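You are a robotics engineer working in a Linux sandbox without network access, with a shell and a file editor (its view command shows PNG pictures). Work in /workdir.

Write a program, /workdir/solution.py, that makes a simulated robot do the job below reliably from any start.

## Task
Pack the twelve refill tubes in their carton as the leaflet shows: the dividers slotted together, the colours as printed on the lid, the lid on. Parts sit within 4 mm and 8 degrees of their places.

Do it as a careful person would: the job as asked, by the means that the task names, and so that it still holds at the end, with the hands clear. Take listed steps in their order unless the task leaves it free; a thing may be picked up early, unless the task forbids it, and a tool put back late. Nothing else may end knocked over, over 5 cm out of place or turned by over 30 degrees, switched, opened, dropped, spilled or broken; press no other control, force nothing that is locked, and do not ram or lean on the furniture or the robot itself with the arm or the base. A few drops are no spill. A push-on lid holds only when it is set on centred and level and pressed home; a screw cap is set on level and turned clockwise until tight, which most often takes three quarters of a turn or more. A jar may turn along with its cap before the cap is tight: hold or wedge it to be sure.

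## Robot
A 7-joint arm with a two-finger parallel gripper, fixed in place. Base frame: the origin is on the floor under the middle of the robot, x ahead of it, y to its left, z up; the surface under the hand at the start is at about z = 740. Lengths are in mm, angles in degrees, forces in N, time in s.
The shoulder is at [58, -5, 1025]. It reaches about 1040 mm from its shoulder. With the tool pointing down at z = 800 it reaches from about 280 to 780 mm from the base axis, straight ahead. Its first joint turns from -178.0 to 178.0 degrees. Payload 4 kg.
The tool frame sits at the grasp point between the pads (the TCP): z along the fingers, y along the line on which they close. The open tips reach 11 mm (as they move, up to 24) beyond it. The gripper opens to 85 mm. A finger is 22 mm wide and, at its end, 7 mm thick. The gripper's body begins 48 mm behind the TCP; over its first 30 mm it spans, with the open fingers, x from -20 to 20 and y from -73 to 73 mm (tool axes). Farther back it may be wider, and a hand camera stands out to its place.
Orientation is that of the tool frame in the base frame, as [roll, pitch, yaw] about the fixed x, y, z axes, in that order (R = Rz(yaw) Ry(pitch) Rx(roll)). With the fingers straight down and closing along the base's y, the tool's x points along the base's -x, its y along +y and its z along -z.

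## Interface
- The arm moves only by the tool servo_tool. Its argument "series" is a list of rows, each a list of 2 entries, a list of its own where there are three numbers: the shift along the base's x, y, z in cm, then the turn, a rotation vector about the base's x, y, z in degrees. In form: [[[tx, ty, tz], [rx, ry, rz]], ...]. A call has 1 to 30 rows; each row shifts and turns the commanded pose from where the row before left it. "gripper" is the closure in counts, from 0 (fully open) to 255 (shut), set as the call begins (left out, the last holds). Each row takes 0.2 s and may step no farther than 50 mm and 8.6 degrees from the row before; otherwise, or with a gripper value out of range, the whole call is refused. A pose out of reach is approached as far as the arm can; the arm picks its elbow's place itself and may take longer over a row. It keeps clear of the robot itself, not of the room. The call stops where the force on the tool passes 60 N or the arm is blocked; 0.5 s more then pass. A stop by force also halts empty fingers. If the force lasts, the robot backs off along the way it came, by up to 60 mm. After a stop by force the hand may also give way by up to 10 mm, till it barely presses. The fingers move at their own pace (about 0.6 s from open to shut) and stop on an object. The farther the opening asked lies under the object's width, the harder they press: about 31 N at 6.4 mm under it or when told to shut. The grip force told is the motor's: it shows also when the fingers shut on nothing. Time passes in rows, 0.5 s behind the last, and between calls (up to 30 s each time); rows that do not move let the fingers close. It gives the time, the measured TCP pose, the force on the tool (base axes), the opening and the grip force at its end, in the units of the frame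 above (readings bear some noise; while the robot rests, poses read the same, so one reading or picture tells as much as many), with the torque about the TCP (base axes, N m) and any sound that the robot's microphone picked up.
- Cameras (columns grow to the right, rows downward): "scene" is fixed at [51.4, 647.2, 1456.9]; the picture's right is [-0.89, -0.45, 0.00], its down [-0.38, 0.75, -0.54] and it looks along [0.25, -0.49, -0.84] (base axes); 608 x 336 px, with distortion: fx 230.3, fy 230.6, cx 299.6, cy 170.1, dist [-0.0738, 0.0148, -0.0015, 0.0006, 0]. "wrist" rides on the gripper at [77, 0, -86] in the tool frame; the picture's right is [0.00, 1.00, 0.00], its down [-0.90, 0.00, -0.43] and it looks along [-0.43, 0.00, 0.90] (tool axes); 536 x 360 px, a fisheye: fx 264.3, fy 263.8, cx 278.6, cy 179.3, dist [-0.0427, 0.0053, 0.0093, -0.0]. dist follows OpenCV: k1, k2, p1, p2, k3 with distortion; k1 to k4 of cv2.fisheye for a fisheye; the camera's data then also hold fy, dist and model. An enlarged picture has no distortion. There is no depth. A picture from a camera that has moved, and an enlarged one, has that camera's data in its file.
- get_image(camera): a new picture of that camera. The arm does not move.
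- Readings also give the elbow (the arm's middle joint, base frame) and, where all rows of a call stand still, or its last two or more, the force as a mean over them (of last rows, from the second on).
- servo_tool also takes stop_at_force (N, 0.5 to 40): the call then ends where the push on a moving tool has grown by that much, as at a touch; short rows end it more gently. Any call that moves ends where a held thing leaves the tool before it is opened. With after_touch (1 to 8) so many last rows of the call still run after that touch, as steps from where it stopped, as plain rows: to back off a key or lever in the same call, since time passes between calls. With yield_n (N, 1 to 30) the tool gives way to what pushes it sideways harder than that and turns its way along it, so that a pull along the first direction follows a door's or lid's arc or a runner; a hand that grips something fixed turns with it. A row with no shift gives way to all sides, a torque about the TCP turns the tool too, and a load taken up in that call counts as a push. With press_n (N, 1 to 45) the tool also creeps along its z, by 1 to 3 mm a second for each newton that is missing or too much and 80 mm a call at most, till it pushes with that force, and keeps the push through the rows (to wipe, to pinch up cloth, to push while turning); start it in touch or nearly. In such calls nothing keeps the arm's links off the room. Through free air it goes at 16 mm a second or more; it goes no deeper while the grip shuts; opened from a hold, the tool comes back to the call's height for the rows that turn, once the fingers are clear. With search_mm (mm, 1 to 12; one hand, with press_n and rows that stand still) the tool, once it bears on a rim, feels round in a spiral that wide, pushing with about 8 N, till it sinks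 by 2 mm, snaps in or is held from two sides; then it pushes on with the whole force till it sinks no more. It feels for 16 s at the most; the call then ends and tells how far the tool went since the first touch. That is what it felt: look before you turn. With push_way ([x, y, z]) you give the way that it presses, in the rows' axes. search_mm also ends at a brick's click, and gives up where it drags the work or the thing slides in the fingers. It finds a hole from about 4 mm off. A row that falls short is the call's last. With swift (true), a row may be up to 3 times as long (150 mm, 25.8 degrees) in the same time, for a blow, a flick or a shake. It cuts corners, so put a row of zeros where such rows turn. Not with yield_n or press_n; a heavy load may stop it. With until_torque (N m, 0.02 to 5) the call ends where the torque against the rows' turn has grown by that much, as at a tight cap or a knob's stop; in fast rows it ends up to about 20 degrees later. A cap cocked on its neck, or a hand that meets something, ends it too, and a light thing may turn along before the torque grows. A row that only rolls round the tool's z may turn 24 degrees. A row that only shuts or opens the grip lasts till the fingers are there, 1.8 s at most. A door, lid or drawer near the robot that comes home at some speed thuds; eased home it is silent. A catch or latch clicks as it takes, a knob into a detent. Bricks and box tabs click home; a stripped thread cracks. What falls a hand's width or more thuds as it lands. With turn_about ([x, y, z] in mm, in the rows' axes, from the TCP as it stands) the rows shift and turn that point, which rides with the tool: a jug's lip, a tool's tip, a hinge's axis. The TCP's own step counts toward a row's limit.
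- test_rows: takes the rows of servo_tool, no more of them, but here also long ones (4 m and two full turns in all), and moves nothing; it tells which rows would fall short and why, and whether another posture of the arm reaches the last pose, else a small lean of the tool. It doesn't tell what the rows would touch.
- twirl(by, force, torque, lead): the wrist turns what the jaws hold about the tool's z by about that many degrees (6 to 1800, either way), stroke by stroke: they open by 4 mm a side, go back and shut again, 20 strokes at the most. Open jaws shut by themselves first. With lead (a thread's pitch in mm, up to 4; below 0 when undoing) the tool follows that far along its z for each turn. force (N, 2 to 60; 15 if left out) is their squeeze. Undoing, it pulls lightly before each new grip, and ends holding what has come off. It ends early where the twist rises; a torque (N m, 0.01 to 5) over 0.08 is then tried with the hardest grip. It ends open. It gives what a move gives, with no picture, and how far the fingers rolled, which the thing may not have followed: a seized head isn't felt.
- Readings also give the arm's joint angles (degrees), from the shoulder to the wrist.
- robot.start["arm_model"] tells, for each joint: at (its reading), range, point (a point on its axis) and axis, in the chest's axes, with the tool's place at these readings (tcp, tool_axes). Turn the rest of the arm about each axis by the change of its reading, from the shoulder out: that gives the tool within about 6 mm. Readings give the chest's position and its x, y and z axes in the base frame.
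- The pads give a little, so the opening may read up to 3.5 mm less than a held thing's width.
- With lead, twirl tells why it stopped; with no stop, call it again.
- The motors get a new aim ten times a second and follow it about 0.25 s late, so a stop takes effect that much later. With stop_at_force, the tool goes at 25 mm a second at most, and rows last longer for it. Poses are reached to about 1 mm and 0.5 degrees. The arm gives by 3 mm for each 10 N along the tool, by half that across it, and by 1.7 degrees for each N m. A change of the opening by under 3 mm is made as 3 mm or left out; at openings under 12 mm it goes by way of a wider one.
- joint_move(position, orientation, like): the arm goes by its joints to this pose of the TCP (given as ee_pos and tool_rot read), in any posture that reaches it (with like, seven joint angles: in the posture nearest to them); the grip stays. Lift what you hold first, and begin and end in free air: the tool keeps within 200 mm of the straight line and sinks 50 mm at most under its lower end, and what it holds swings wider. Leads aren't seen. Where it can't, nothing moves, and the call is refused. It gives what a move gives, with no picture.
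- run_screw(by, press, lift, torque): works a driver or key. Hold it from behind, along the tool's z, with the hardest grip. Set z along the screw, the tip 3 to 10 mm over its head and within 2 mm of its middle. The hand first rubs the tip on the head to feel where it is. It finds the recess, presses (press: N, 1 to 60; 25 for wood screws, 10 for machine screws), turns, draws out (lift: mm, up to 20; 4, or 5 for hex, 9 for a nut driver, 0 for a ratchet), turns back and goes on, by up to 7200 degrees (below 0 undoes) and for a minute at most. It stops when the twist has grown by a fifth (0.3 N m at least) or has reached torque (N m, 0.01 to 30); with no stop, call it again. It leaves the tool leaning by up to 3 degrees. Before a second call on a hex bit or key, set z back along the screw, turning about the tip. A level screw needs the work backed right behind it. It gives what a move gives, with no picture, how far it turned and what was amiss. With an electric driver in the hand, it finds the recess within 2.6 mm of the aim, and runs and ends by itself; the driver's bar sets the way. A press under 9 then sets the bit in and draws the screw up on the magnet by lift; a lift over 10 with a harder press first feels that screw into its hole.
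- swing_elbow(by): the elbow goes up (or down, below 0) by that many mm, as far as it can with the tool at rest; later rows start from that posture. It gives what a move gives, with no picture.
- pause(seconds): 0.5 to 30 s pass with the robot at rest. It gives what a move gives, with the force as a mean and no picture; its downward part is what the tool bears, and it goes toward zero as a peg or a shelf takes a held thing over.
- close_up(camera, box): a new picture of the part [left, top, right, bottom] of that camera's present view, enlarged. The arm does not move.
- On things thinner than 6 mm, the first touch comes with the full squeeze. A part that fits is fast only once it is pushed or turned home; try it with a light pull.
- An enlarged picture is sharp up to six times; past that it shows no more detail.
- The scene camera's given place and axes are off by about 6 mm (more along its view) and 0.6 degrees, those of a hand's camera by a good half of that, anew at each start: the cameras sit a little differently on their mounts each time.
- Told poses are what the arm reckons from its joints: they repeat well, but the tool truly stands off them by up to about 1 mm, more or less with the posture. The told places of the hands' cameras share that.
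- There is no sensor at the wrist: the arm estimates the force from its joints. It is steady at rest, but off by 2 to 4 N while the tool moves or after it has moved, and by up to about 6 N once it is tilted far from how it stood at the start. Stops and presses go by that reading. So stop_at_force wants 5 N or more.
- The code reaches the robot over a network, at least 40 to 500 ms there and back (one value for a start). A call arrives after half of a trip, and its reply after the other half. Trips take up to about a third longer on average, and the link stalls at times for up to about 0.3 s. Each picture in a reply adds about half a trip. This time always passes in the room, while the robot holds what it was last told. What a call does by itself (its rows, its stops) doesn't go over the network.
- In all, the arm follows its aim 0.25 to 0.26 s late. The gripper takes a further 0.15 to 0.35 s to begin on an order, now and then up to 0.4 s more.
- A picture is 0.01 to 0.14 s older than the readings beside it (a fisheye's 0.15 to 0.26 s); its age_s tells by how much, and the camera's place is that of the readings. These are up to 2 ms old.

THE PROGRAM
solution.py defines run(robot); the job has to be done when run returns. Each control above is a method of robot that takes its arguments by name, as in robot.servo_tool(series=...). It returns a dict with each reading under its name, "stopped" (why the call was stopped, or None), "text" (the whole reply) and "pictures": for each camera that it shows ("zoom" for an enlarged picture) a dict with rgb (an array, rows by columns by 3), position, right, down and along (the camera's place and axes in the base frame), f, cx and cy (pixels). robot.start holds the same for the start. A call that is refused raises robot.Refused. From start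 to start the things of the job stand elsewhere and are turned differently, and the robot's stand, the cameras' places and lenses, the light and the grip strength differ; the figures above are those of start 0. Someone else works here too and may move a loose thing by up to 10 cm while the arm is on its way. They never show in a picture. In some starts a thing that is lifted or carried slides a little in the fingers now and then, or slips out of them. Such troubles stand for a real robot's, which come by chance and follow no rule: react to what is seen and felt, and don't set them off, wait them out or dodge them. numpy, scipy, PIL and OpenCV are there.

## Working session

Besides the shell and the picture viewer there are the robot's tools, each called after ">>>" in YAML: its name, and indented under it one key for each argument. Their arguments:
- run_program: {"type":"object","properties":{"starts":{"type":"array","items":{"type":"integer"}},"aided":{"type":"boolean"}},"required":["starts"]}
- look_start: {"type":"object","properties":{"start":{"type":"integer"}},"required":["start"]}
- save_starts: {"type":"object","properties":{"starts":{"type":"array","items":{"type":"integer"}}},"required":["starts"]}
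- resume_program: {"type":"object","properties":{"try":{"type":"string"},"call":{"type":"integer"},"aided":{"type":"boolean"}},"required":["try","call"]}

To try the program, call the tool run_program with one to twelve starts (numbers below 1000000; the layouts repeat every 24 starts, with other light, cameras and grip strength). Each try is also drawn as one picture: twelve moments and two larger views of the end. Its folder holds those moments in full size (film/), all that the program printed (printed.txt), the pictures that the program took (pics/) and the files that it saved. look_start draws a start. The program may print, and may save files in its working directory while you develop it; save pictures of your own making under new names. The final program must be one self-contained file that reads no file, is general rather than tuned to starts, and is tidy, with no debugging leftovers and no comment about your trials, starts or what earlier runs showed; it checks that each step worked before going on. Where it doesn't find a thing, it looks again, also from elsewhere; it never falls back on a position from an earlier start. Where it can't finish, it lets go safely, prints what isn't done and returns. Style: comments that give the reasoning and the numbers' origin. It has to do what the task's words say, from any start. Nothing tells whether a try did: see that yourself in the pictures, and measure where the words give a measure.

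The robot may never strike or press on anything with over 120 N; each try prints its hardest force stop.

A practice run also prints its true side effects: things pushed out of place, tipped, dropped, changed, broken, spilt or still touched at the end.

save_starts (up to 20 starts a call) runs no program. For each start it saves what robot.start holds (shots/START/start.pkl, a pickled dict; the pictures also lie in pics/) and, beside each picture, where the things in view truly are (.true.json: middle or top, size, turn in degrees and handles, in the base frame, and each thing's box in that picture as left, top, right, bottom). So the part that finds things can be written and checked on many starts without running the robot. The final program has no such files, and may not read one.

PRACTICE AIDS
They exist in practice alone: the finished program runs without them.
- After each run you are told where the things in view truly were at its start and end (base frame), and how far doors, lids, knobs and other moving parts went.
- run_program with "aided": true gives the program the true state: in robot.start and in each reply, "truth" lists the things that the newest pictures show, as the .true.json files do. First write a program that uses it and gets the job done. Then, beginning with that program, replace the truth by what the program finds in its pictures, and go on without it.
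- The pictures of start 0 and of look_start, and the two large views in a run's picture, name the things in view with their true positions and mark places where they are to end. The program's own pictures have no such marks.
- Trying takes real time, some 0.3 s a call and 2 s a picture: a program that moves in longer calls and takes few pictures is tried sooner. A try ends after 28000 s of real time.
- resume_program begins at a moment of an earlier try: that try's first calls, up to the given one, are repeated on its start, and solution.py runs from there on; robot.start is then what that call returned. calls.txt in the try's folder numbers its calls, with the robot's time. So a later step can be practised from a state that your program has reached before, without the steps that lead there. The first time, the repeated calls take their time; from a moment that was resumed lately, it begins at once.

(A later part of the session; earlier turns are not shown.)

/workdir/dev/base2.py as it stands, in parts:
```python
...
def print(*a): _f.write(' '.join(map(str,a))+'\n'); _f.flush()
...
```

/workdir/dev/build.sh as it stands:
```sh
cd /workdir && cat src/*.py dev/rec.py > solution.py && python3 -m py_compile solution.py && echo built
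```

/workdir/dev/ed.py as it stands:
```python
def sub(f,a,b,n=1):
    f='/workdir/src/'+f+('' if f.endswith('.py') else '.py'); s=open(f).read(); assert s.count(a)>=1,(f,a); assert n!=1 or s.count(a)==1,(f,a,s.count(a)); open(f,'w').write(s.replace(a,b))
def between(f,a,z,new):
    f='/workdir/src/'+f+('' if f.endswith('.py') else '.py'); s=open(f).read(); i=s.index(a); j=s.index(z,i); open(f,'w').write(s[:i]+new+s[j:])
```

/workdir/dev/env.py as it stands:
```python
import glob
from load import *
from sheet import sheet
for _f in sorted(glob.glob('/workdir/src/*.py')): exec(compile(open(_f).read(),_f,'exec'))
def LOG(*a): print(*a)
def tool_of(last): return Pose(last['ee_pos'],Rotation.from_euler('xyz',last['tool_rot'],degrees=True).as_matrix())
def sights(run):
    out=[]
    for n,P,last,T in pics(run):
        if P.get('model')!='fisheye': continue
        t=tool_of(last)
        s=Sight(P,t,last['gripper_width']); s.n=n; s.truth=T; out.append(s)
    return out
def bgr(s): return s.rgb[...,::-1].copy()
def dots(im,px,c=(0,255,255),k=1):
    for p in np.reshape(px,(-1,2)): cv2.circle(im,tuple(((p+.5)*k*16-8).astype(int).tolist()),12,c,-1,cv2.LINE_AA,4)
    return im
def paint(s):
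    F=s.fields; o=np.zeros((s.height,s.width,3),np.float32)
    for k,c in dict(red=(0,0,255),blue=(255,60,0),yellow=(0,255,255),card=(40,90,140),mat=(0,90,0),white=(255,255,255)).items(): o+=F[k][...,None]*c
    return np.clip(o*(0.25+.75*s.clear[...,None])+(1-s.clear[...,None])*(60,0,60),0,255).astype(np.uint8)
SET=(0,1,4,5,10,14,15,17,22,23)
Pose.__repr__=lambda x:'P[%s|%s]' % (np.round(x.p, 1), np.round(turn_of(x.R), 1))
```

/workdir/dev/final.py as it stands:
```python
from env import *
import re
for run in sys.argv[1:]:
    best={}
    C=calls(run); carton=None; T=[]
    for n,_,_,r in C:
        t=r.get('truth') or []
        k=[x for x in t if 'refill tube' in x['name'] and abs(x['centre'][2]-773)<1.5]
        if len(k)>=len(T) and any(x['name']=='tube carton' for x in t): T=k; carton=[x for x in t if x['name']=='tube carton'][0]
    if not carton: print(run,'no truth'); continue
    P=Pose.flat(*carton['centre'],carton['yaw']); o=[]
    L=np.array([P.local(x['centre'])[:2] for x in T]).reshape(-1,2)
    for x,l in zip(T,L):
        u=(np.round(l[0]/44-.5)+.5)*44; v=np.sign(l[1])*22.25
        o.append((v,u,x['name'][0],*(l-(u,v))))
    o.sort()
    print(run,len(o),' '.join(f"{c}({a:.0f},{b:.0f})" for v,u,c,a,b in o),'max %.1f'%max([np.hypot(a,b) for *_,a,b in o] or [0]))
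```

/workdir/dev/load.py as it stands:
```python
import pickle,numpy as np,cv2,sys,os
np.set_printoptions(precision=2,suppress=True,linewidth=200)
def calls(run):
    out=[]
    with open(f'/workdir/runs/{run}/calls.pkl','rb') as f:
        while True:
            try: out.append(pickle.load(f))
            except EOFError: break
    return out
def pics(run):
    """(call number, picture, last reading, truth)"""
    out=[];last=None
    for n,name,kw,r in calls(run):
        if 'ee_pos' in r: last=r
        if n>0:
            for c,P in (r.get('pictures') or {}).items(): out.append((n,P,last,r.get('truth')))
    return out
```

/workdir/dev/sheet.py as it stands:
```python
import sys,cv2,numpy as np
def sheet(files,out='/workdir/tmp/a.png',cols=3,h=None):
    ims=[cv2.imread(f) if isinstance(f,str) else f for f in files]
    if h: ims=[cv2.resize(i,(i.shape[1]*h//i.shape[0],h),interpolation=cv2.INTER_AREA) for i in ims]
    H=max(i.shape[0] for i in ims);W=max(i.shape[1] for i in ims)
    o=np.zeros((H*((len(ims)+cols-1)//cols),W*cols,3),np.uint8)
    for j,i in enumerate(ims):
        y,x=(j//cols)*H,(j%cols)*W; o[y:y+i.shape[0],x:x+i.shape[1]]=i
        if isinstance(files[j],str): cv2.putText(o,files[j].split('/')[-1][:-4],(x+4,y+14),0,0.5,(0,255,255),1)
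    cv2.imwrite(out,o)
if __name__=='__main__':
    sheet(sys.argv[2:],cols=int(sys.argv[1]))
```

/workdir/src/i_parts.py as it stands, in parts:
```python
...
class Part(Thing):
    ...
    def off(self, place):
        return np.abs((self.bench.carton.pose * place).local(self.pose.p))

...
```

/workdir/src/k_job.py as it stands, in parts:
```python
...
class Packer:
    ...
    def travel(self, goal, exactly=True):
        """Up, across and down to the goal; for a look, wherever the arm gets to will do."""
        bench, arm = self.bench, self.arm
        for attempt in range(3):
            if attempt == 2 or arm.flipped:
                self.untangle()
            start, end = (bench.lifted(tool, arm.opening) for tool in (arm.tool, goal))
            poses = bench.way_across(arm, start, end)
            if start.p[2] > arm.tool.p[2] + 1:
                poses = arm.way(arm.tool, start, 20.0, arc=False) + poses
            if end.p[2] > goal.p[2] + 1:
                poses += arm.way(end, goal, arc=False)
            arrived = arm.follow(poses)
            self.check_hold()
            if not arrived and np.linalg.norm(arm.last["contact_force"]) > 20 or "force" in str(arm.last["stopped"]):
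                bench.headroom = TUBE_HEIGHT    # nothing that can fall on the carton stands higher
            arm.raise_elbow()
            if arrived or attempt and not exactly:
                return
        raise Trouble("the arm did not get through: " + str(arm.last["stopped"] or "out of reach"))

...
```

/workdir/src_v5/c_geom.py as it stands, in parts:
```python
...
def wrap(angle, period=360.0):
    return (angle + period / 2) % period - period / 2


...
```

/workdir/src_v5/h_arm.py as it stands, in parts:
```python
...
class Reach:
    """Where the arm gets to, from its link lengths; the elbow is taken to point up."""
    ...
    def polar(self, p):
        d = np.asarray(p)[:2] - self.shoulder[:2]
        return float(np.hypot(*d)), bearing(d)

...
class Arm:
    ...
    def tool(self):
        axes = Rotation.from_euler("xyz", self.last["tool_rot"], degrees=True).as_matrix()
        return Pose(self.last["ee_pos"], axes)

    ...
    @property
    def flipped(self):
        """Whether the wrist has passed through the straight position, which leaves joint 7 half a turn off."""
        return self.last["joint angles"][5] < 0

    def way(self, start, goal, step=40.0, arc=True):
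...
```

```bash
cd /workdir/dev; grep "^  #" ../runs/047_start82/log.txt | grep -v get_image | sed -n '1,24p;32,46p' | sed 's/F [-0-9]* [-0-9]* [-0-9]* w [0-9.]* g[0-9]*//; s/out of reach, approached as far as the arm can/OOR/' | cut -c1-125; sed -n 1,52p ../src/h_arm.py | grep -v '^$' | head -52
```

```text
  #1 servo 24  t6 432.3 287.1 1043.2 | 179 -19 38  q 167 -14 120 101 18 52 -14 
  #3 servo 6  t9 318.5 343.7 1032.7 | -179 -11 52  q 175 -21 105 100 25 63 -23 
  #5 servo 10  t10 302.2 355.6 1033.1 | -179 -11 55  q 175 -29 94 100 35 69 -33 OOR: row 2 (row 2: joint 1 at its end (1 is a
  #6 swing 0 by=300 t11 302.4 355.4 1033.1 | -179 -11 55  q 175 -29 94 100 35 69 -33 OOR: row 1
  #7 servo 10  t12 301.4 356.9 1033.9 | -179 -11 55  q 175 -28 94 100 35 68 -33 OOR: row 1 (row 1: joint 1 at its end (1 is a
  #8 swing 0 by=300 t13 301.5 356.8 1033.8 | -179 -11 55  q 175 -28 94 100 35 68 -33 OOR: row 1
  #10 servo 10  t14 301.1 359.2 1034.8 | -179 -12 55  q 175 -28 93 101 35 68 -33 OOR: row 1 (row 1: joint 1 at its end (1 is 
  #11 swing 0 by=300 t15 301.1 359.1 1034.7 | -179 -12 55  q 175 -28 93 101 35 68 -33 OOR: row 1
  #12 servo 10  t16 299.6 361.5 1035.6 | -179 -12 55  q 175 -28 94 101 35 67 -33 OOR: row 1 (row 1: joint 1 at its end (1 is 
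  #13 swing 0 by=300 t16 299.6 361.5 1035.7 | -179 -12 55  q 175 -28 94 101 35 67 -33 OOR: row 1
  #15 servo 6  t19 384.7 432.3 1060.2 | -179 -34 53  q 173 -26 99 104 49 43 -40 
  #16 swing 0 by=300 t20 384.7 432.0 1060.2 | -179 -34 53  q 173 -24 102 104 47 41 -38 OOR: row 1
  #18 servo 11  t23 573.6 167.1 1059.9 | -179 -35 18  q 139 -22 104 105 43 39 -35 
  #20 servo 6  t25 478.6 97.5 1032.6 | 179 -10 13  q 134 -25 100 100 30 66 -28 
  #21 swing 0 by=300 t27 478.8 97.8 1033.1 | 179 -10 13  q 150 -13 132 100 12 60 -9 OOR: row 1
  #23 servo 12  t30 470.0 292.2 972.4 | 180 -5 -9  q 175 -55 91 86 60 91 -91 OOR: row 7 (row 7: joint 1 at its end (1 is at t
  #24 swing 0 by=300 t32 469.8 292.1 972.6 | -179 -5 -9  q 175 -52 94 86 57 88 -89 OOR: row 1
  #25 servo 7  t32 469.9 292.1 972.7 | -179 -4 -10  q 175 -52 94 86 57 88 -89 OOR: row 1 (row 1: joint 1 at its end (1 is at 
  #26 swing 0 by=300 t33 469.9 292.1 972.6 | -179 -4 -10  q 175 -52 94 86 57 88 -89 OOR: row 1
  #28 servo 13  t34 468.5 294.5 970.7 | -179 -5 -8  q 175 -55 91 87 60 89 -90 OOR: row 1 (row 1: joint 1 at its end (1 is at 
  #29 swing 0 by=300 t35 468.5 294.3 970.9 | -179 -5 -8  q 175 -52 95 87 57 87 -88 OOR: row 1
  #30 servo 13  t36 468.7 296.0 971.1 | -179 -5 -8  q 175 -52 94 86 57 87 -88 OOR: row 1 (row 1: joint 1 at its end (1 is at 
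  #31 swing 0 by=300 t37 468.6 295.9 971.1 | -179 -5 -8  q 175 -52 94 86 57 87 -88 OOR: row 1
  #33 servo 22  t38 469.2 298.2 970.0 | -179 -5 -5  q 175 -51 96 87 56 85 -84 OOR: row 2 (row 2: joint 1 at its end (1 is at 
  #42 swing 0 by=300 t60 467.8 302.8 969.3 | -178 -5 -1  q 175 -52 94 87 57 85 -82 OOR: row 1
  #43 servo 4  t61 468.1 302.7 989.8 | -178 -5 -1  q 175 -51 93 85 56 88 -81 
  #44 servo 5  t62 468.4 302.0 1015.3 | -178 -5 -1  q 175 -51 90 82 56 91 -80 OOR: row 2 (row 2: joint 1 at its end (1 is at 
  #45 servo 14  t63 467.8 302.7 1015.1 | -178 -5 -1  q 175 -51 90 82 56 91 -80 OOR: row 1 (row 1: joint 1 at its end (1 is at
  #46 swing 0 by=300 t64 467.7 302.8 1015.1 | -178 -5 -1  q 175 -48 93 82 53 89 -78 OOR: row 1
  #47 servo 14  t65 467.1 303.8 1015.0 | -178 -5 -1  q 175 -48 93 82 53 89 -78 OOR: row 1 (row 1: joint 1 at its end (1 is at
  #48 swing 0 by=300 t66 467.1 303.8 1015.1 | -178 -5 -1  q 175 -48 93 82 53 89 -78 OOR: row 1
  #49 servo 14  t67 466.9 304.1 1014.3 | -177 -5 -1  q 175 -48 93 82 53 88 -79 OOR: row 1 (row 1: joint 1 at its end (1 is at
  #50 swing 0 by=300 t68 466.8 304.3 1014.3 | -177 -5 -1  q 175 -48 93 82 53 88 -79 OOR: row 1
  #51 servo 4  t69 469.0 303.7 1035.6 | -177 -5 -1  q 175 -46 94 79 51 90 -76 
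  #52 servo 3  t70 467.5 303.6 1038.4 | -177 -5 -1  q 175 -49 89 79 55 93 -78 OOR: row 1 (row 1: joint 1 at its end (1 is at 
  #53 servo 14  t71 466.6 304.6 1038.4 | -177 -5 -1  q 175 -49 89 80 55 93 -79 OOR: row 1 (row 1: joint 1 at its end (1 is at
  #54 swing 0 by=300 t72 466.6 304.5 1038.4 | -177 -5 -1  q 175 -45 95 80 50 89 -76 OOR: row 1
  #55 servo 14  t73 467.0 305.6 1037.4 | -177 -5 -1  q 175 -45 95 80 50 89 -76 OOR: row 1 (row 1: joint 1 at its end (1 is at
  #56 swing 0 by=300 t74 466.9 305.6 1037.6 | -177 -5 -1  q 175 -45 95 80 50 89 -76 OOR: row 1
# ---------------------------------------------------------------- the arm
class Reach:
    """Where the arm gets to, from its link lengths; the elbow is taken to point up."""
    def __init__(self, start):
        model = start["arm_model"]
        chest = Pose(start["chest position"], np.array(start["chest axes"]).T)
        point = chest(model["point"])
        self.shoulder = np.append(point[0][:2], point[1][2])
        axis = np.array(model["axis"]) @ chest.R.T
        self.upper = abs((point[3] - point[1]) @ axis[2])
        self.fore = abs((point[5] - point[3]) @ axis[4])
        self.hand = float(np.linalg.norm(chest(model["tcp"]) - point[5]))
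    def polar(self, p):
        d = np.asarray(p)[:2] - self.shoulder[:2]
        return float(np.hypot(*d)), bearing(d)
    def point(self, radius, azimuth, z):
        return np.append(self.shoulder[:2] + radius * heading(azimuth)[:2], z)
    def posture(self, tool):
        """Spare length of the stretched arm, and the angles of joints 4 to 7."""
        wrist = tool.p - self.hand * tool.R[:, 2]
        radius, azimuth = self.polar(wrist)
        rise = wrist[2] - self.shoulder[2]
        a, b, span = self.upper, self.fore, np.hypot(radius, rise)
        elbow = np.arccos(np.clip((span ** 2 - a * a - b * b) / (2 * a * b), -1, 1))
        pitch = np.pi / 2 - np.arctan2(rise, radius) + np.arctan2(a * np.sin(elbow), b + a * np.cos(elbow))
        M = (turn((0, 0, azimuth)) @ turn((0, np.degrees(pitch), 0))).T @ tool.R
        return (a + b - span, np.degrees(elbow), bearing(M[:, 2]), angle_between(M[:, 2], UP),
                wrap(180 - bearing((-M[2, 0], M[2, 1]))))
    def elbow_height(self, tool):
        wrist = tool.p - self.hand * tool.R[:, 2] - self.shoulder
        a, b, span = self.upper, self.fore, np.linalg.norm(wrist)
        lift = np.arccos(np.clip((a * a + span ** 2 - b * b) / (2 * a * span), -1, 1))
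        return self.shoulder[2] + a * np.sin(np.arcsin(wrist[2] / span) + lift)
    def allows(self, tool, spare=8.0):
        """Inside the joints' ranges, and off the straight wrist where the servo would flail."""
        left, elbow, twist, bend, roll = self.posture(tool)
        return left >= spare and elbow < 135 and abs(twist) < 115 and 14 < bend < 108 and abs(roll) < 158
class Arm:
    """Moves to absolute poses through servo_tool, and keeps the last readings."""
    STILL = [[0.0, 0.0, 0.0], [0.0, 0.0, 0.0]]
```

```bash
cd /workdir/dev; python3 - <<'EOF'
from env import *
import os
rows=[]
for run in sorted(os.listdir('/workdir/runs')):
    if run[:3] in ('040','041','044','045','046','047'):
        C=calls(run); st=C[0][3]; R=Reach(st)
        d=[(abs(wrap(r['joint angles'][0]-R.polar(r['ee_pos'])[1])),r['joint angles'][1],n) for n,_,_,r in C if 'joint angles' in r]
        m=max(d); rows.append((m[0],run,m[2],round(m[1]),np.round(st['joint angles']).astype(int).tolist(),np.round(st['ee_pos']).astype(int).tolist(),round(d[0][0])))
rows.sort(reverse=True)
for r in rows[:12]: print(round(r[0]),*r[1:])
print(np.percentile([r[0] for r in rows],[25,50,75,90]), np.percentile([r[-1] for r in rows],[25,50,75,90,100]))
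EOF
```

```text
176 044_start50 116 -39 [-137, -42, -82, 89, -42, 96, -127] [455, -44, 1055] 131
160 045_start62 17 -52 [125, -43, 81, 91, 43, 95, 138] [459, -15, 1059] 127
160 046_start62 17 -53 [125, -43, 81, 91, 43, 95, 138] [459, -15, 1059] 127
146 044_start55 26 -12 [131, -42, 83, 89, 42, 95, 134] [463, 26, 1068] 127
140 047_start82 23 -55 [128, -48, 77, 92, 47, 98, 132] [460, -2, 1054] 128
61 041_start20 277 29 [58, 15, 2, 80, 0, 84, 124] [290, 357, 1089] 1
54 045_start68 621 15 [45, 15, -3, 85, 1, 80, 132] [342, 307, 1068] 3
53 047_start81 147 75 [77, 14, 1, 91, 0, 74, 103] [152, 396, 1038] 0
53 046_start70 367 28 [45, 16, -3, 90, 1, 74, 132] [344, 305, 1032] 2
52 045_start57 147 71 [64, 16, 0, 98, 0, 67, 116] [234, 362, 998] 0
50 045_start66 17 11 [58, 17, -1, 89, 0, 74, 120] [277, 367, 1033] 1
50 046_start69 359 50 [91, 20, 1, 79, 0, 81, 90] [58, 456, 1061] 1
[34.36 42.56 48.28 52.67] [  1.     5.    36.75  48.   131.  ]
```

```bash
cd /workdir/dev; python3 - <<'EOF'
from ed import *
sub('h_arm','''    def flipped(self):
        """Whether the wrist has passed through the straight position, which leaves joint 7 half a turn off."""
        return self.last["joint angles"][5] < 0
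''','''    def tangled(self):
        """Whether the wrist has passed through the straight position, which leaves joint 7 half a turn off, or
        the upper arm leans backward, with joint 1 turned away from the hand and toward its stop."""
        joints = self.last["joint angles"]
        return joints[5] < 0 or abs(joints[0] - self.reach.polar(self.tool.p)[1]) > 90
''')
sub('k_job','arm.flipped','arm.tangled')
EOF
sh build.sh
```

```text
built
```

>>> run_program:
  starts: [50,55,82,90,91,92,93,94,95,96,97,98]
  aided: true

```text
start 50: the program ran to its end; ended at 863 s after 434 calls; force stops 0; side effects: none; picture: runs/048_start50/film.png
truly, at the start (base frame, mm): tube carton middle [337.0, 457.0, 775.0], turned -153.0 degrees; short divider middle [38.0, 594.0, 770.0], turned 62.0 degrees; short divider middle [66.0, 579.0, 770.0], turned 62.0 degrees; short divider middle [94.0, 564.0, 770.0], turned 62.0 degrees; short divider middle [123.0, 549.0, 770.0], turned 62.0 degrees; short divider middle [151.0, 534.0, 770.0], turned 62.0 degrees; long divider middle [167.0, 666.0, 770.0], turned -61.0 degrees; red refill tube middle [540.0, 82.0, 770.0], turned -49.0 degrees; blue refill tube middle [642.0, 224.0, 770.0], turned 83.0 degrees; yellow refill tube middle [601.0, 10.0, 770.0], turned 14.0 degrees; yellow refill tube middle [616.0, 300.0, 770.0], turned -100.0 degrees; red refill tube middle [559.0, 151.0, 770.0], turned 19.0 degrees; blue refill tube middle [652.0, 374.0, 770.0], turned -129.0 degrees; blue refill tube middle [434.0, 294.0, 770.0], turned -87.0 degrees; red refill tube middle [373.0, 254.0, 770.0], turned -25.0 degrees; yellow refill tube middle [714.0, 303.0, 770.0], turned -60.0 degrees
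truly, at the end (base frame, mm): tube carton middle [339.0, 460.0, 775.0], turned -153.0 degrees; tube carton lid middle [339.0, 461.0, 812.0], turned 27.0 degrees; short divider holder middle [96.0, 564.0, 752.0], turned 63.0 degrees; long divider holder middle [168.0, 667.0, 752.0], turned -61.0 degrees; leaflet middle [675.0, 616.0, 873.0], turned -53.0 degrees
Again: the short divider slipped out of the fingers
Packed.

start 55: the program ran to its end; ended at 662 s after 346 calls; force stops 0; side effects: none; picture: runs/048_start55/film.png
truly, at the start (base frame, mm): tube carton middle [335.0, 497.0, 775.0], turned -56.0 degrees; short divider middle [32.0, 581.0, 770.0], turned 30.0 degrees; short divider middle [48.0, 553.0, 770.0], turned 30.0 degrees; short divider middle [64.0, 526.0, 770.0], turned 30.0 degrees; short divider middle [81.0, 498.0, 770.0], turned 30.0 degrees; short divider middle [97.0, 471.0, 770.0], turned 30.0 degrees; long divider middle [66.0, 684.0, 770.0], turned -47.0 degrees; red refill tube middle [256.0, 326.0, 770.0], turned -139.0 degrees; blue refill tube middle [617.0, 234.0, 770.0], turned -178.0 degrees; yellow refill tube middle [529.0, 277.0, 770.0], turned -167.0 degrees; yellow refill tube middle [538.0, 385.0, 770.0], turned 29.0 degrees; red refill tube middle [319.0, 211.0, 770.0], turned 108.0 degrees; blue refill tube middle [607.0, 404.0, 770.0], turned -104.0 degrees; blue refill tube middle [332.0, 327.0, 770.0], turned -69.0 degrees; red refill tube middle [445.0, 118.0, 770.0], turned 34.0 degrees; yellow refill tube middle [490.0, 556.0, 770.0], turned -48.0 degrees
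truly, at the end (base frame, mm): tube carton middle [339.0, 498.0, 775.0], turned -55.0 degrees; tube carton lid middle [339.0, 497.0, 812.0], turned 125.0 degrees; leaflet middle [529.0, 734.0, 873.0], turned -46.0 degrees; short divider holder middle [65.0, 526.0, 752.0], turned 30.0 degrees; long divider holder middle [66.0, 684.0, 752.0], turned -47.0 degrees
Packed.

start 82: the program ran to its end; ended at 654 s after 361 calls; force stops 0; side effects: none; picture: runs/048_start82/film.png
truly, at the start (base frame, mm): tube carton middle [413.0, 473.0, 775.0], turned -106.0 degrees; short divider middle [33.0, 642.0, 770.0], turned 42.0 degrees; short divider middle [54.0, 618.0, 770.0], turned 42.0 degrees; short divider middle [76.0, 594.0, 770.0], turned 42.0 degrees; short divider middle [98.0, 571.0, 770.0], turned 42.0 degrees; short divider middle [119.0, 547.0, 770.0], turned 42.0 degrees; long divider middle [166.0, 666.0, 770.0], turned -43.0 degrees; red refill tube middle [299.0, 320.0, 770.0], turned 80.0 degrees; blue refill tube middle [709.0, 213.0, 770.0], turned 106.0 degrees; yellow refill tube middle [543.0, 216.0, 770.0], turned 20.0 degrees; yellow refill tube middle [616.0, 397.0, 770.0], turned 38.0 degrees; red refill tube middle [795.0, 380.0, 770.0], turned 3.0 degrees; blue refill tube middle [557.0, 371.0, 770.0], turned 109.0 degrees; blue refill tube middle [743.0, 71.0, 770.0], turned 174.0 degrees; red refill tube middle [603.0, 170.0, 770.0], turned -21.0 degrees; yellow refill tube middle [729.0, 291.0, 770.0], turned 77.0 degrees
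truly, at the end (base frame, mm): tube carton middle [413.0, 473.0, 775.0], turned -105.0 degrees; tube carton lid middle [413.0, 474.0, 812.0], turned 74.0 degrees; leaflet middle [685.0, 625.0, 873.0], turned -46.0 degrees; long divider holder middle [166.0, 665.0, 752.0], turned -44.0 degrees; short divider holder middle [77.0, 593.0, 752.0], turned 43.0 degrees
Packed.

start 90: the program ran to its end; ended at 664 s after 335 calls; force stops 0; side effects: none; picture: runs/048_start90/film.png
truly, at the start (base frame, mm): tube carton middle [469.0, 325.0, 775.0], turned 129.0 degrees; short divider middle [11.0, 567.0, 770.0], turned 64.0 degrees; short divider middle [40.0, 553.0, 770.0], turned 64.0 degrees; short divider middle [68.0, 539.0, 770.0], turned 64.0 degrees; short divider middle [97.0, 525.0, 770.0], turned 64.0 degrees; short divider middle [126.0, 511.0, 770.0], turned 64.0 degrees; long divider middle [226.0, 541.0, 770.0], turned -53.0 degrees; red refill tube middle [573.0, 122.0, 770.0], turned -100.0 degrees; blue refill tube middle [609.0, 422.0, 770.0], turned -118.0 degrees; yellow refill tube middle [690.0, 273.0, 770.0], turned -16.0 degrees; yellow refill tube middle [434.0, 134.0, 770.0], turned 134.0 degrees; red refill tube middle [644.0, 366.0, 770.0], turned 82.0 degrees; blue refill tube middle [326.0, 301.0, 770.0], turned -45.0 degrees; blue refill tube middle [624.0, -8.0, 770.0], turned 168.0 degrees; red refill tube middle [685.0, 113.0, 770.0], turned 78.0 degrees; yellow refill tube middle [755.0, 243.0, 770.0], turned -153.0 degrees
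truly, at the end (base frame, mm): tube carton middle [472.0, 326.0, 775.0], turned 128.0 degrees; tube carton lid middle [472.0, 325.0, 812.0], turned 128.0 degrees; leaflet middle [591.0, 647.0, 873.0], turned -44.0 degrees; long divider holder middle [226.0, 541.0, 752.0], turned -53.0 degrees
Packed.

start 91: the program ran to its end; ended at 642 s after 338 calls; force stops 0; side effects: none; picture: runs/048_start91/film.png
truly, at the start (base frame, mm): tube carton middle [354.0, 400.0, 775.0], turned -43.0 degrees; short divider middle [6.0, 496.0, 770.0], turned 68.0 degrees; short divider middle [36.0, 484.0, 770.0], turned 68.0 degrees; short divider middle [65.0, 472.0, 770.0], turned 68.0 degrees; short divider middle [95.0, 460.0, 770.0], turned 68.0 degrees; short divider middle [125.0, 448.0, 770.0], turned 68.0 degrees; long divider middle [88.0, 616.0, 770.0], turned -45.0 degrees; red refill tube middle [313.0, 281.0, 770.0], turned -36.0 degrees; blue refill tube middle [518.0, 265.0, 770.0], turned 82.0 degrees; yellow refill tube middle [544.0, 197.0, 770.0], turned 156.0 degrees; yellow refill tube middle [496.0, 86.0, 770.0], turned -178.0 degrees; red refill tube middle [322.0, 137.0, 770.0], turned -159.0 degrees; blue refill tube middle [246.0, 353.0, 770.0], turned 79.0 degrees; blue refill tube middle [434.0, 183.0, 770.0], turned -150.0 degrees; red refill tube middle [426.0, 73.0, 770.0], turned -32.0 degrees; yellow refill tube middle [737.0, 173.0, 770.0], turned -40.0 degrees
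truly, at the end (base frame, mm): tube carton middle [355.0, 401.0, 775.0], turned -43.0 degrees; tube carton lid middle [354.0, 400.0, 812.0], turned 137.0 degrees; leaflet middle [529.0, 578.0, 873.0], turned -43.0 degrees; short divider holder middle [65.0, 472.0, 752.0], turned 68.0 degrees; long divider holder middle [88.0, 616.0, 752.0], turned -45.0 degrees
Packed.

start 92: the program ran to its end; ended at 853 s after 426 calls; force stops 0; side effects: none; picture: runs/048_start92/film.png
truly, at the start (base frame, mm): tube carton middle [240.0, 387.0, 775.0], turned -126.0 degrees; short divider middle [40.0, 524.0, 770.0], turned 40.0 degrees; short divider middle [61.0, 500.0, 770.0], turned 40.0 degrees; short divider middle [81.0, 475.0, 770.0], turned 40.0 degrees; short divider middle [102.0, 451.0, 770.0], turned 40.0 degrees; short divider middle [123.0, 426.0, 770.0], turned 40.0 degrees; long divider middle [111.0, 594.0, 770.0], turned -51.0 degrees; red refill tube middle [376.0, 218.0, 770.0], turned 116.0 degrees; blue refill tube middle [452.0, 72.0, 770.0], turned 170.0 degrees; yellow refill tube middle [546.0, 261.0, 770.0], turned 90.0 degrees; yellow refill tube middle [429.0, 256.0, 770.0], turned -148.0 degrees; red refill tube middle [520.0, 342.0, 770.0], turned 32.0 degrees; blue refill tube middle [456.0, 474.0, 770.0], turned -164.0 degrees; blue refill tube middle [433.0, 143.0, 770.0], turned -85.0 degrees; red refill tube middle [575.0, 149.0, 770.0], turned -17.0 degrees; yellow refill tube middle [311.0, 297.0, 770.0], turned 82.0 degrees
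truly, at the end (base frame, mm): tube carton middle [245.0, 386.0, 775.0], turned -124.0 degrees; tube carton lid middle [245.0, 387.0, 812.0], turned -124.0 degrees; short divider holder middle [82.0, 474.0, 752.0], turned 40.0 degrees; long divider holder middle [111.0, 594.0, 752.0], turned -51.0 degrees; leaflet middle [533.0, 628.0, 873.0], turned -44.0 degrees
Again: the short divider slipped out of the fingers
Again: the short divider slipped out of the fingers
Packed.

start 93: the program ran to its end; ended at 678 s after 384 calls; force stops 0; side effects: none; picture: runs/048_start93/film.png
truly, at the start (base frame, mm): tube carton middle [342.0, 472.0, 775.0], turned 94.0 degrees; short divider middle [17.0, 640.0, 770.0], turned 53.0 degrees; short divider middle [42.0, 621.0, 770.0], turned 53.0 degrees; short divider middle [68.0, 602.0, 770.0], turned 53.0 degrees; short divider middle [93.0, 582.0, 770.0], turned 53.0 degrees; short divider middle [119.0, 563.0, 770.0], turned 53.0 degrees; long divider middle [99.0, 750.0, 770.0], turned -58.0 degrees; red refill tube middle [441.0, 282.0, 770.0], turned 69.0 degrees; blue refill tube middle [605.0, 262.0, 770.0], turned 92.0 degrees; yellow refill tube middle [612.0, 396.0, 770.0], turned -163.0 degrees; yellow refill tube middle [434.0, 177.0, 770.0], turned -19.0 degrees; red refill tube middle [549.0, 60.0, 770.0], turned -3.0 degrees; blue refill tube middle [640.0, 339.0, 770.0], turned 29.0 degrees; blue refill tube middle [651.0, 519.0, 770.0], turned 32.0 degrees; red refill tube middle [684.0, 144.0, 770.0], turned 85.0 degrees; yellow refill tube middle [210.0, 359.0, 770.0], turned -179.0 degrees
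truly, at the end (base frame, mm): tube carton lid middle [344.0, 474.0, 812.0], turned -87.0 degrees; short divider holder middle [69.0, 601.0, 752.0], turned 53.0 degrees; leaflet middle [548.0, 779.0, 873.0], turned -43.0 degrees; long divider holder middle [98.0, 749.0, 752.0], turned -58.0 degrees
Again: the short divider missed its place, 66 mm short of home
Packed.

start 94: the program ran to its end; ended at 1233 s after 523 calls; force stops 0; side effects: none; picture: runs/048_start94/film.png
truly, at the start (base frame, mm): tube carton middle [525.0, 465.0, 775.0], turned 128.0 degrees; short divider middle [90.0, 618.0, 770.0], turned 58.0 degrees; short divider middle [117.0, 601.0, 770.0], turned 58.0 degrees; short divider middle [144.0, 584.0, 770.0], turned 58.0 degrees; short divider middle [171.0, 567.0, 770.0], turned 58.0 degrees; short divider middle [198.0, 550.0, 770.0], turned 58.0 degrees; long divider middle [271.0, 617.0, 770.0], turned -42.0 degrees; red refill tube middle [421.0, 612.0, 770.0], turned -143.0 degrees; blue refill tube middle [656.0, 324.0, 770.0], turned -34.0 degrees; yellow refill tube middle [285.0, 501.0, 770.0], turned -68.0 degrees; yellow refill tube middle [726.0, 142.0, 770.0], turned 87.0 degrees; red refill tube middle [440.0, 263.0, 770.0], turned 35.0 degrees; blue refill tube middle [704.0, 217.0, 770.0], turned -104.0 degrees; blue refill tube middle [624.0, 173.0, 770.0], turned 157.0 degrees; red refill tube middle [691.0, 27.0, 770.0], turned 103.0 degrees; yellow refill tube middle [354.0, 421.0, 770.0], turned 41.0 degrees
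truly, at the end (base frame, mm): tube carton middle [526.0, 467.0, 775.0], turned 128.0 degrees; tube carton lid middle [525.0, 466.0, 812.0], turned -52.0 degrees; leaflet middle [753.0, 655.0, 873.0], turned -48.0 degrees; long divider holder middle [270.0, 617.0, 752.0], turned -42.0 degrees; short divider holder middle [143.0, 585.0, 752.0], turned 57.0 degrees
Again: the short divider slipped out of the fingers
Again: the fingers closed to 10 mm on the short divider
Again: the short divider slipped out of the fingers
Again: the short divider slipped out of the fingers
Packed.

start 95: the program ran to its end; ended at 764 s after 357 calls; force stops 0; side effects: none; picture: runs/048_start95/film.png
truly, at the start (base frame, mm): tube carton middle [460.0, -511.0, 775.0], turned 177.0 degrees; short divider middle [764.0, -343.0, 770.0], turned -99.0 degrees; short divider middle [732.0, -338.0, 770.0], turned -99.0 degrees; short divider middle [701.0, -333.0, 770.0], turned -99.0 degrees; short divider middle [669.0, -329.0, 770.0], turned -99.0 degrees; short divider middle [637.0, -324.0, 770.0], turned -99.0 degrees; long divider middle [759.0, -443.0, 770.0], turned 177.0 degrees; red refill tube middle [35.0, -308.0, 770.0], turned 4.0 degrees; blue refill tube middle [43.0, -496.0, 770.0], turned 25.0 degrees; yellow refill tube middle [384.0, -403.0, 770.0], turned 143.0 degrees; yellow refill tube middle [173.0, -564.0, 770.0], turned 4.0 degrees; red refill tube middle [175.0, -492.0, 770.0], turned -179.0 degrees; blue refill tube middle [215.0, -376.0, 770.0], turned -77.0 degrees; blue refill tube middle [280.0, -454.0, 770.0], turned -63.0 degrees; red refill tube middle [115.0, -410.0, 770.0], turned 66.0 degrees; yellow refill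 tube middle [554.0, -294.0, 770.0], turned -33.0 degrees
truly, at the end (base frame, mm): tube carton middle [458.0, -510.0, 775.0], turned 177.0 degrees; tube carton lid middle [458.0, -511.0, 812.0], turned 177.0 degrees; leaflet middle [405.0, -765.0, 873.0], turned 178.0 degrees; short divider holder middle [703.0, -333.0, 752.0], turned -99.0 degrees; long divider holder middle [759.0, -442.0, 752.0], turned 177.0 degrees
Packed.

start 96: the program ran to its end; ended at 963 s after 451 calls; force stops 0; side effects: none; picture: runs/048_start96/film.png
truly, at the start (base frame, mm): tube carton middle [468.0, 501.0, 775.0], turned -47.0 degrees; short divider middle [149.0, 510.0, 770.0], turned 64.0 degrees; short divider middle [177.0, 496.0, 770.0], turned 64.0 degrees; short divider middle [206.0, 482.0, 770.0], turned 64.0 degrees; short divider middle [235.0, 468.0, 770.0], turned 64.0 degrees; short divider middle [264.0, 454.0, 770.0], turned 64.0 degrees; long divider middle [201.0, 640.0, 770.0], turned -45.0 degrees; red refill tube middle [595.0, 362.0, 770.0], turned 30.0 degrees; blue refill tube middle [668.0, 13.0, 770.0], turned -82.0 degrees; yellow refill tube middle [827.0, 397.0, 770.0], turned -45.0 degrees; yellow refill tube middle [441.0, 320.0, 770.0], turned -85.0 degrees; red refill tube middle [409.0, 391.0, 770.0], turned 156.0 degrees; blue refill tube middle [716.0, 138.0, 770.0], turned 23.0 degrees; blue refill tube middle [560.0, 216.0, 770.0], turned -140.0 degrees; red refill tube middle [499.0, 112.0, 770.0], turned 149.0 degrees; yellow refill tube middle [333.0, 312.0, 770.0], turned 88.0 degrees
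truly, at the end (base frame, mm): tube carton middle [468.0, 502.0, 775.0], turned -47.0 degrees; tube carton lid middle [467.0, 502.0, 812.0], turned -46.0 degrees; leaflet middle [631.0, 606.0, 873.0], turned -45.0 degrees; short divider holder middle [206.0, 482.0, 752.0], turned 64.0 degrees; long divider holder middle [202.0, 640.0, 752.0], turned -45.0 degrees
Again: the red tube slipped out of the fingers
Again: the red tube slipped out of the fingers
Again: the red tube slipped out of the fingers
Again: the red tube could not be taken where it lay
Packed.

start 97: the program ran to its end; ended at 667 s after 340 calls; force stops 0; side effects: none; picture: runs/048_start97/film.png
truly, at the start (base frame, mm): tube carton middle [350.0, 546.0, 775.0], turned -42.0 degrees; short divider middle [-45.0, 734.0, 770.0], turned 39.0 degrees; short divider middle [-24.0, 709.0, 770.0], turned 39.0 degrees; short divider middle [-4.0, 684.0, 770.0], turned 39.0 degrees; short divider middle [16.0, 660.0, 770.0], turned 39.0 degrees; short divider middle [37.0, 635.0, 770.0], turned 39.0 degrees; long divider middle [94.0, 766.0, 770.0], turned -43.0 degrees; red refill tube middle [357.0, 687.0, 770.0], turned -10.0 degrees; blue refill tube middle [642.0, 443.0, 770.0], turned 38.0 degrees; yellow refill tube middle [332.0, 420.0, 770.0], turned -151.0 degrees; yellow refill tube middle [534.0, 501.0, 770.0], turned 7.0 degrees; red refill tube middle [698.0, 312.0, 770.0], turned -7.0 degrees; blue refill tube middle [180.0, 541.0, 770.0], turned -157.0 degrees; blue refill tube middle [234.0, 414.0, 770.0], turned 69.0 degrees; red refill tube middle [301.0, 342.0, 770.0], turned 154.0 degrees; yellow refill tube middle [621.0, 212.0, 770.0], turned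 -41.0 degrees
truly, at the end (base frame, mm): tube carton middle [352.0, 545.0, 775.0], turned -42.0 degrees; tube carton lid middle [353.0, 545.0, 812.0], turned -42.0 degrees; leaflet middle [489.0, 825.0, 873.0], turned -55.0 degrees; long divider holder middle [94.0, 767.0, 752.0], turned -43.0 degrees; short divider holder middle [-4.0, 684.0, 752.0], turned 39.0 degrees
Packed.

start 98: the program ran to its end; ended at 637 s after 355 calls; force stops 0; side effects: none; picture: runs/048_start98/film.png
truly, at the start (base frame, mm): tube carton middle [337.0, 457.0, 775.0], turned -153.0 degrees; short divider middle [38.0, 594.0, 770.0], turned 62.0 degrees; short divider middle [66.0, 579.0, 770.0], turned 62.0 degrees; short divider middle [94.0, 564.0, 770.0], turned 62.0 degrees; short divider middle [123.0, 549.0, 770.0], turned 62.0 degrees; short divider middle [151.0, 534.0, 770.0], turned 62.0 degrees; long divider middle [167.0, 666.0, 770.0], turned -61.0 degrees; red refill tube middle [540.0, 82.0, 770.0], turned -49.0 degrees; blue refill tube middle [642.0, 224.0, 770.0], turned 83.0 degrees; yellow refill tube middle [601.0, 10.0, 770.0], turned 14.0 degrees; yellow refill tube middle [616.0, 300.0, 770.0], turned -100.0 degrees; red refill tube middle [559.0, 151.0, 770.0], turned 19.0 degrees; blue refill tube middle [652.0, 374.0, 770.0], turned -129.0 degrees; blue refill tube middle [434.0, 294.0, 770.0], turned -87.0 degrees; red refill tube middle [373.0, 254.0, 770.0], turned -25.0 degrees; yellow refill tube middle [714.0, 303.0, 770.0], turned -60.0 degrees
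truly, at the end (base frame, mm): tube carton middle [337.0, 460.0, 775.0], turned -153.0 degrees; tube carton lid middle [338.0, 460.0, 812.0], turned -153.0 degrees; long divider holder middle [166.0, 665.0, 752.0], turned -61.0 degrees; short divider holder middle [93.0, 564.0, 752.0], turned 62.0 degrees; leaflet middle [675.0, 616.0, 873.0], turned -53.0 degrees
Packed.
```

```bash
cd /workdir; ls; wc -l src/*.py; ls runs | tail -15; cd dev; python3 final.py 048 2>&1 | tail -15
```

```text
__pycache__
dev
exp
pics
runs
shots
solution.py
src
src_v1
src_v2
src_v3
src_v4
src_v5
start0
tmp
    19 src/a_head.py
    23 src/b_const.py
    98 src/c_geom.py
    41 src/c_hand.py
    66 src/d_view.py
    64 src/e_sight.py
   198 src/f_fit.py
   182 src/g_things.py
   130 src/h_arm.py
   720 src/i_parts.py
   295 src/j_bench.py
   492 src/k_job.py
  2328 total
047_start87
047_start88
047_start89
048_start50
048_start55
048_start82
048_start90
048_start91
048_start92
048_start93
048_start94
048_start95
048_start96
048_start97
048_start98
Traceback (most recent call last):
  File "/workdir/dev/final.py", line 5, in <module>
    C=calls(run); carton=None; T=[]
  File "/workdir/dev/load.py", line 5, in calls
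    with open(f'/workdir/runs/{run}/calls.pkl','rb') as f:
         ~~~~^^^^^^^^^^^^^^^^^^^^^^^^^^^^^^^^^^^^^^^
FileNotFoundError: [Errno 2] No such file or directory: '/workdir/runs/048/calls.pkl'
```

```bash
cd /workdir; cat src/a_*.py src/b_*.py src/c_*.py; ls src
```

```text
"""Pack twelve refill tubes in their carton: short dividers, long divider, tubes, lid.

Lengths are in mm, angles in degrees, forces in N. Things are found by fitting their
known shapes to the wrist camera's pictures; every part is looked at just before it is
taken, again in the hand over the carton, and once more after it is let go.
"""
from bisect import bisect_left
from contextlib import suppress
from copy import copy
from functools import cached_property
from itertools import product

import cv2
import numpy as np
from scipy import ndimage
from scipy.optimize import least_squares
from scipy.spatial import ConvexHull, cKDTree
from scipy.spatial.transform import Rotation


# ---------------------------------------------------------------- the parts, measured

TABLE = 740.0                           # as the task gives it; the survey measures it
COLOURS = ("red", "blue", "yellow")
PITCH = 44.0                            # between grooves, between cells, between the lid's dots
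CARTON = np.array([133.0, 53.0, 70.0])  # half length, half width, height
RIM = np.array([131.5, 51.5])           # the middle of the wall's cut edge
FLOOR = 3.0                             # the carton's floor over the table
ROW = 22.25                             # a row of cells from the carton's middle
SHORT, LONG = 50.0, 129.5               # half lengths of the dividers
DIVIDER_HEIGHT, DIVIDER_THICKNESS = 40.0, 3.0
NOTCH = 20.0                            # how deep the dividers are slotted
RACK_HEIGHT, RACK_PITCH = 24.0, 32.0    # the dividers' holders, and the spacing of their slots
RACKED = 50.0                           # a racked divider's top over the table
TUBE_RADIUS, TUBE_HEIGHT = 16.0, 60.0   # the cap is the widest part
BODY_RADIUS, LABEL = 14.8, 7.2          # under the cap; the coloured label begins this high
LID = np.array([136.5, 57.0, 27.0])     # half length, half width, height
DOT_ROW, DOT_RADIUS = 30.8, 13.75       # the printed dots
BAR = np.array([41.0, 9.0, 27.0])       # the handle: half length, half width, top over the lid's
CAMERA = np.array([76.9, 0.0, -86.3])   # the wrist camera's told place in the tool frame
MAT = np.array([95.0, 122.0, 108.0])    # the table's green mat in neutral light
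LEAFLET = np.array([210.0, 297.0, 27.0])  # an A3 sheet: half width, slant height, lean back in degrees

# ---------------------------------------------------------------- geometry

ALONG, ACROSS, UP = np.eye(3)
FINGERS_DOWN = np.diag([1.0, -1.0, -1.0])


def wrap(angle, period=360.0):
    return (angle + period / 2) % period - period / 2


def unit(v):
    return v / np.maximum(np.linalg.norm(v, axis=-1, keepdims=True), 1e-9)


def heading(angle):
    return np.array([np.cos(np.radians(angle)), np.sin(np.radians(angle)), 0.0])


def bearing(v):
    return float(np.degrees(np.arctan2(v[1], v[0])))


def turn(vector):
    """Rotation matrix of a rotation vector given in degrees."""
    return cv2.Rodrigues(np.radians(np.asarray(vector, float)))[0]


def turn_of(matrix):
    return np.degrees(Rotation.from_matrix(matrix).as_rotvec())


def angle_between(a, b):
    return float(np.degrees(np.arccos(np.clip(unit(a) @ unit(b), -1, 1))))


def aligning(a, b):
    """Rotation matrix that turns one direction into another the short way."""
    return turn(unit(np.cross(a, b)) * angle_between(a, b))


class Pose:
    """A place and an orientation; called on points, it carries them to the outer frame."""

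    def __init__(self, p=(0, 0, 0), R=np.eye(3)):
        self.p, self.R = np.array(p, float), np.array(R, float)

    @staticmethod
    def flat(x, y, z, yaw):
        return Pose((x, y, z), turn((0, 0, yaw)))

    def __call__(self, points):
        return np.asarray(points, float) @ self.R.T + self.p

    def __mul__(self, other):
        return Pose(self(other.p), self.R @ other.R)

    def inverse(self):
        return Pose(-self.p @ self.R, self.R.T)

    def local(self, points):
        return (np.asarray(points, float) - self.p) @ self.R

    def shifted(self, by):
        return Pose(self.p + by, self.R)

    def nudged(self, six):
        """Shifted and turned along and about its own axes."""
        return self * Pose(six[:3], turn(six[3:]))

    def moved(self, six):
        """Shifted and turned along and about the outer axes."""
        return Pose(self.p + six[:3], turn(six[3:]) @ self.R)

    @property
    def yaw(self):
        return bearing(self.R[:, 0])

    @property
    def tilt(self):
        return angle_between(self.R[:, 2], UP)


def apart(a, b):
    """How far two poses differ, with a degree counted as 2 mm, as at a long part's end."""
    return float(np.linalg.norm(a.p - b.p) + 2 * np.linalg.norm(turn_of(a.R @ b.R.T)))


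def hand_axes(yaw, lean=0.0, toward=0.0):
    """Tool axes: fingers down, camera on the side `yaw`, tips swung by `lean` `toward` a bearing."""
    return turn(lean * heading(toward - 90)) @ turn((0, 0, yaw)) @ FINGERS_DOWN


def lean_and_yaw(R):
    """The reverse of hand_axes, with the lean as a rotation vector that turns along with the yaw."""
    lean = turn_of(aligning(-UP, R[:, 2]))
    yaw = bearing(turn(-lean) @ R[:, 0])
    return lean @ turn((0, 0, yaw)), yaw


# ---------------------------------------------------------------- the hand's shape

def tip_reach(opening):
    """How far the fingertips stand beyond the TCP: they swing on 57 mm links, 11 mm when open."""
    return np.sqrt(57.15 ** 2 - (opening / 2 - 4.9) ** 2) - 32.6


def hand_boxes(opening):
    """The hand as boxes (low corner, high corner) in the tool frame; the camera sees the first nine."""
    tip, y = tip_reach(opening), opening / 2
    finger = [((-11, y, tip - 6.5), (11, y + 7, tip)),
              ((-11, y, tip - 42), (11, y + 13.3, tip - 6.5)),
              ((-19, y, tip - 62), (19, y + 33, tip - 42)),
              ((-19, 0.8 * y, -80), (19, max(y + 33, 63), tip - 62))]
    mirrored = [((x0, -y1, z0), (x1, -y0, z1)) for (x0, y0, z0), (x1, y1, z1) in finger]
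    rest = [((-20, -40, -85), (20, 40, -48)),       # palm
            ((-52, -45, -150), (45, 45, -80)),      # motor
            ((45, -18, -130), (102, 18, -76)),      # camera
            ((40, -47, -180), (84, 47, -126)),      # the arm's own camera housing
            ((-50, -50, -350), (50, 50, -150))]     # wrist
    return np.array(finger + mirrored + rest, float)


def box_corners(low, high):
    return np.array([(x, y, z) for x in (low[0], high[0]) for y in (low[1], high[1]) for z in (low[2], high[2])])


def lowest(boxes, frame):
    """The height of the lowest corner of boxes that ride on a frame."""
    return float(frame.p[2] + np.minimum(boxes[:, 0] * frame.R[2], boxes[:, 1] * frame.R[2]).sum(1).min())


def clearance(boxes, frame, points):
    """The least distance from the points to boxes that ride on `frame`; below 0 inside one."""
    if not len(points):
        return np.inf
    local = frame.local(points)[:, None]
    outside = np.maximum(boxes[:, 0] - local, local - boxes[:, 1])
    return float((np.linalg.norm(np.maximum(outside, 0), axis=-1) + np.minimum(outside.max(-1), 0)).min())
a_head.py
b_const.py
c_geom.py
c_hand.py
d_view.py
e_sight.py
f_fit.py
g_things.py
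h_arm.py
i_parts.py
j_bench.py
k_job.py
```

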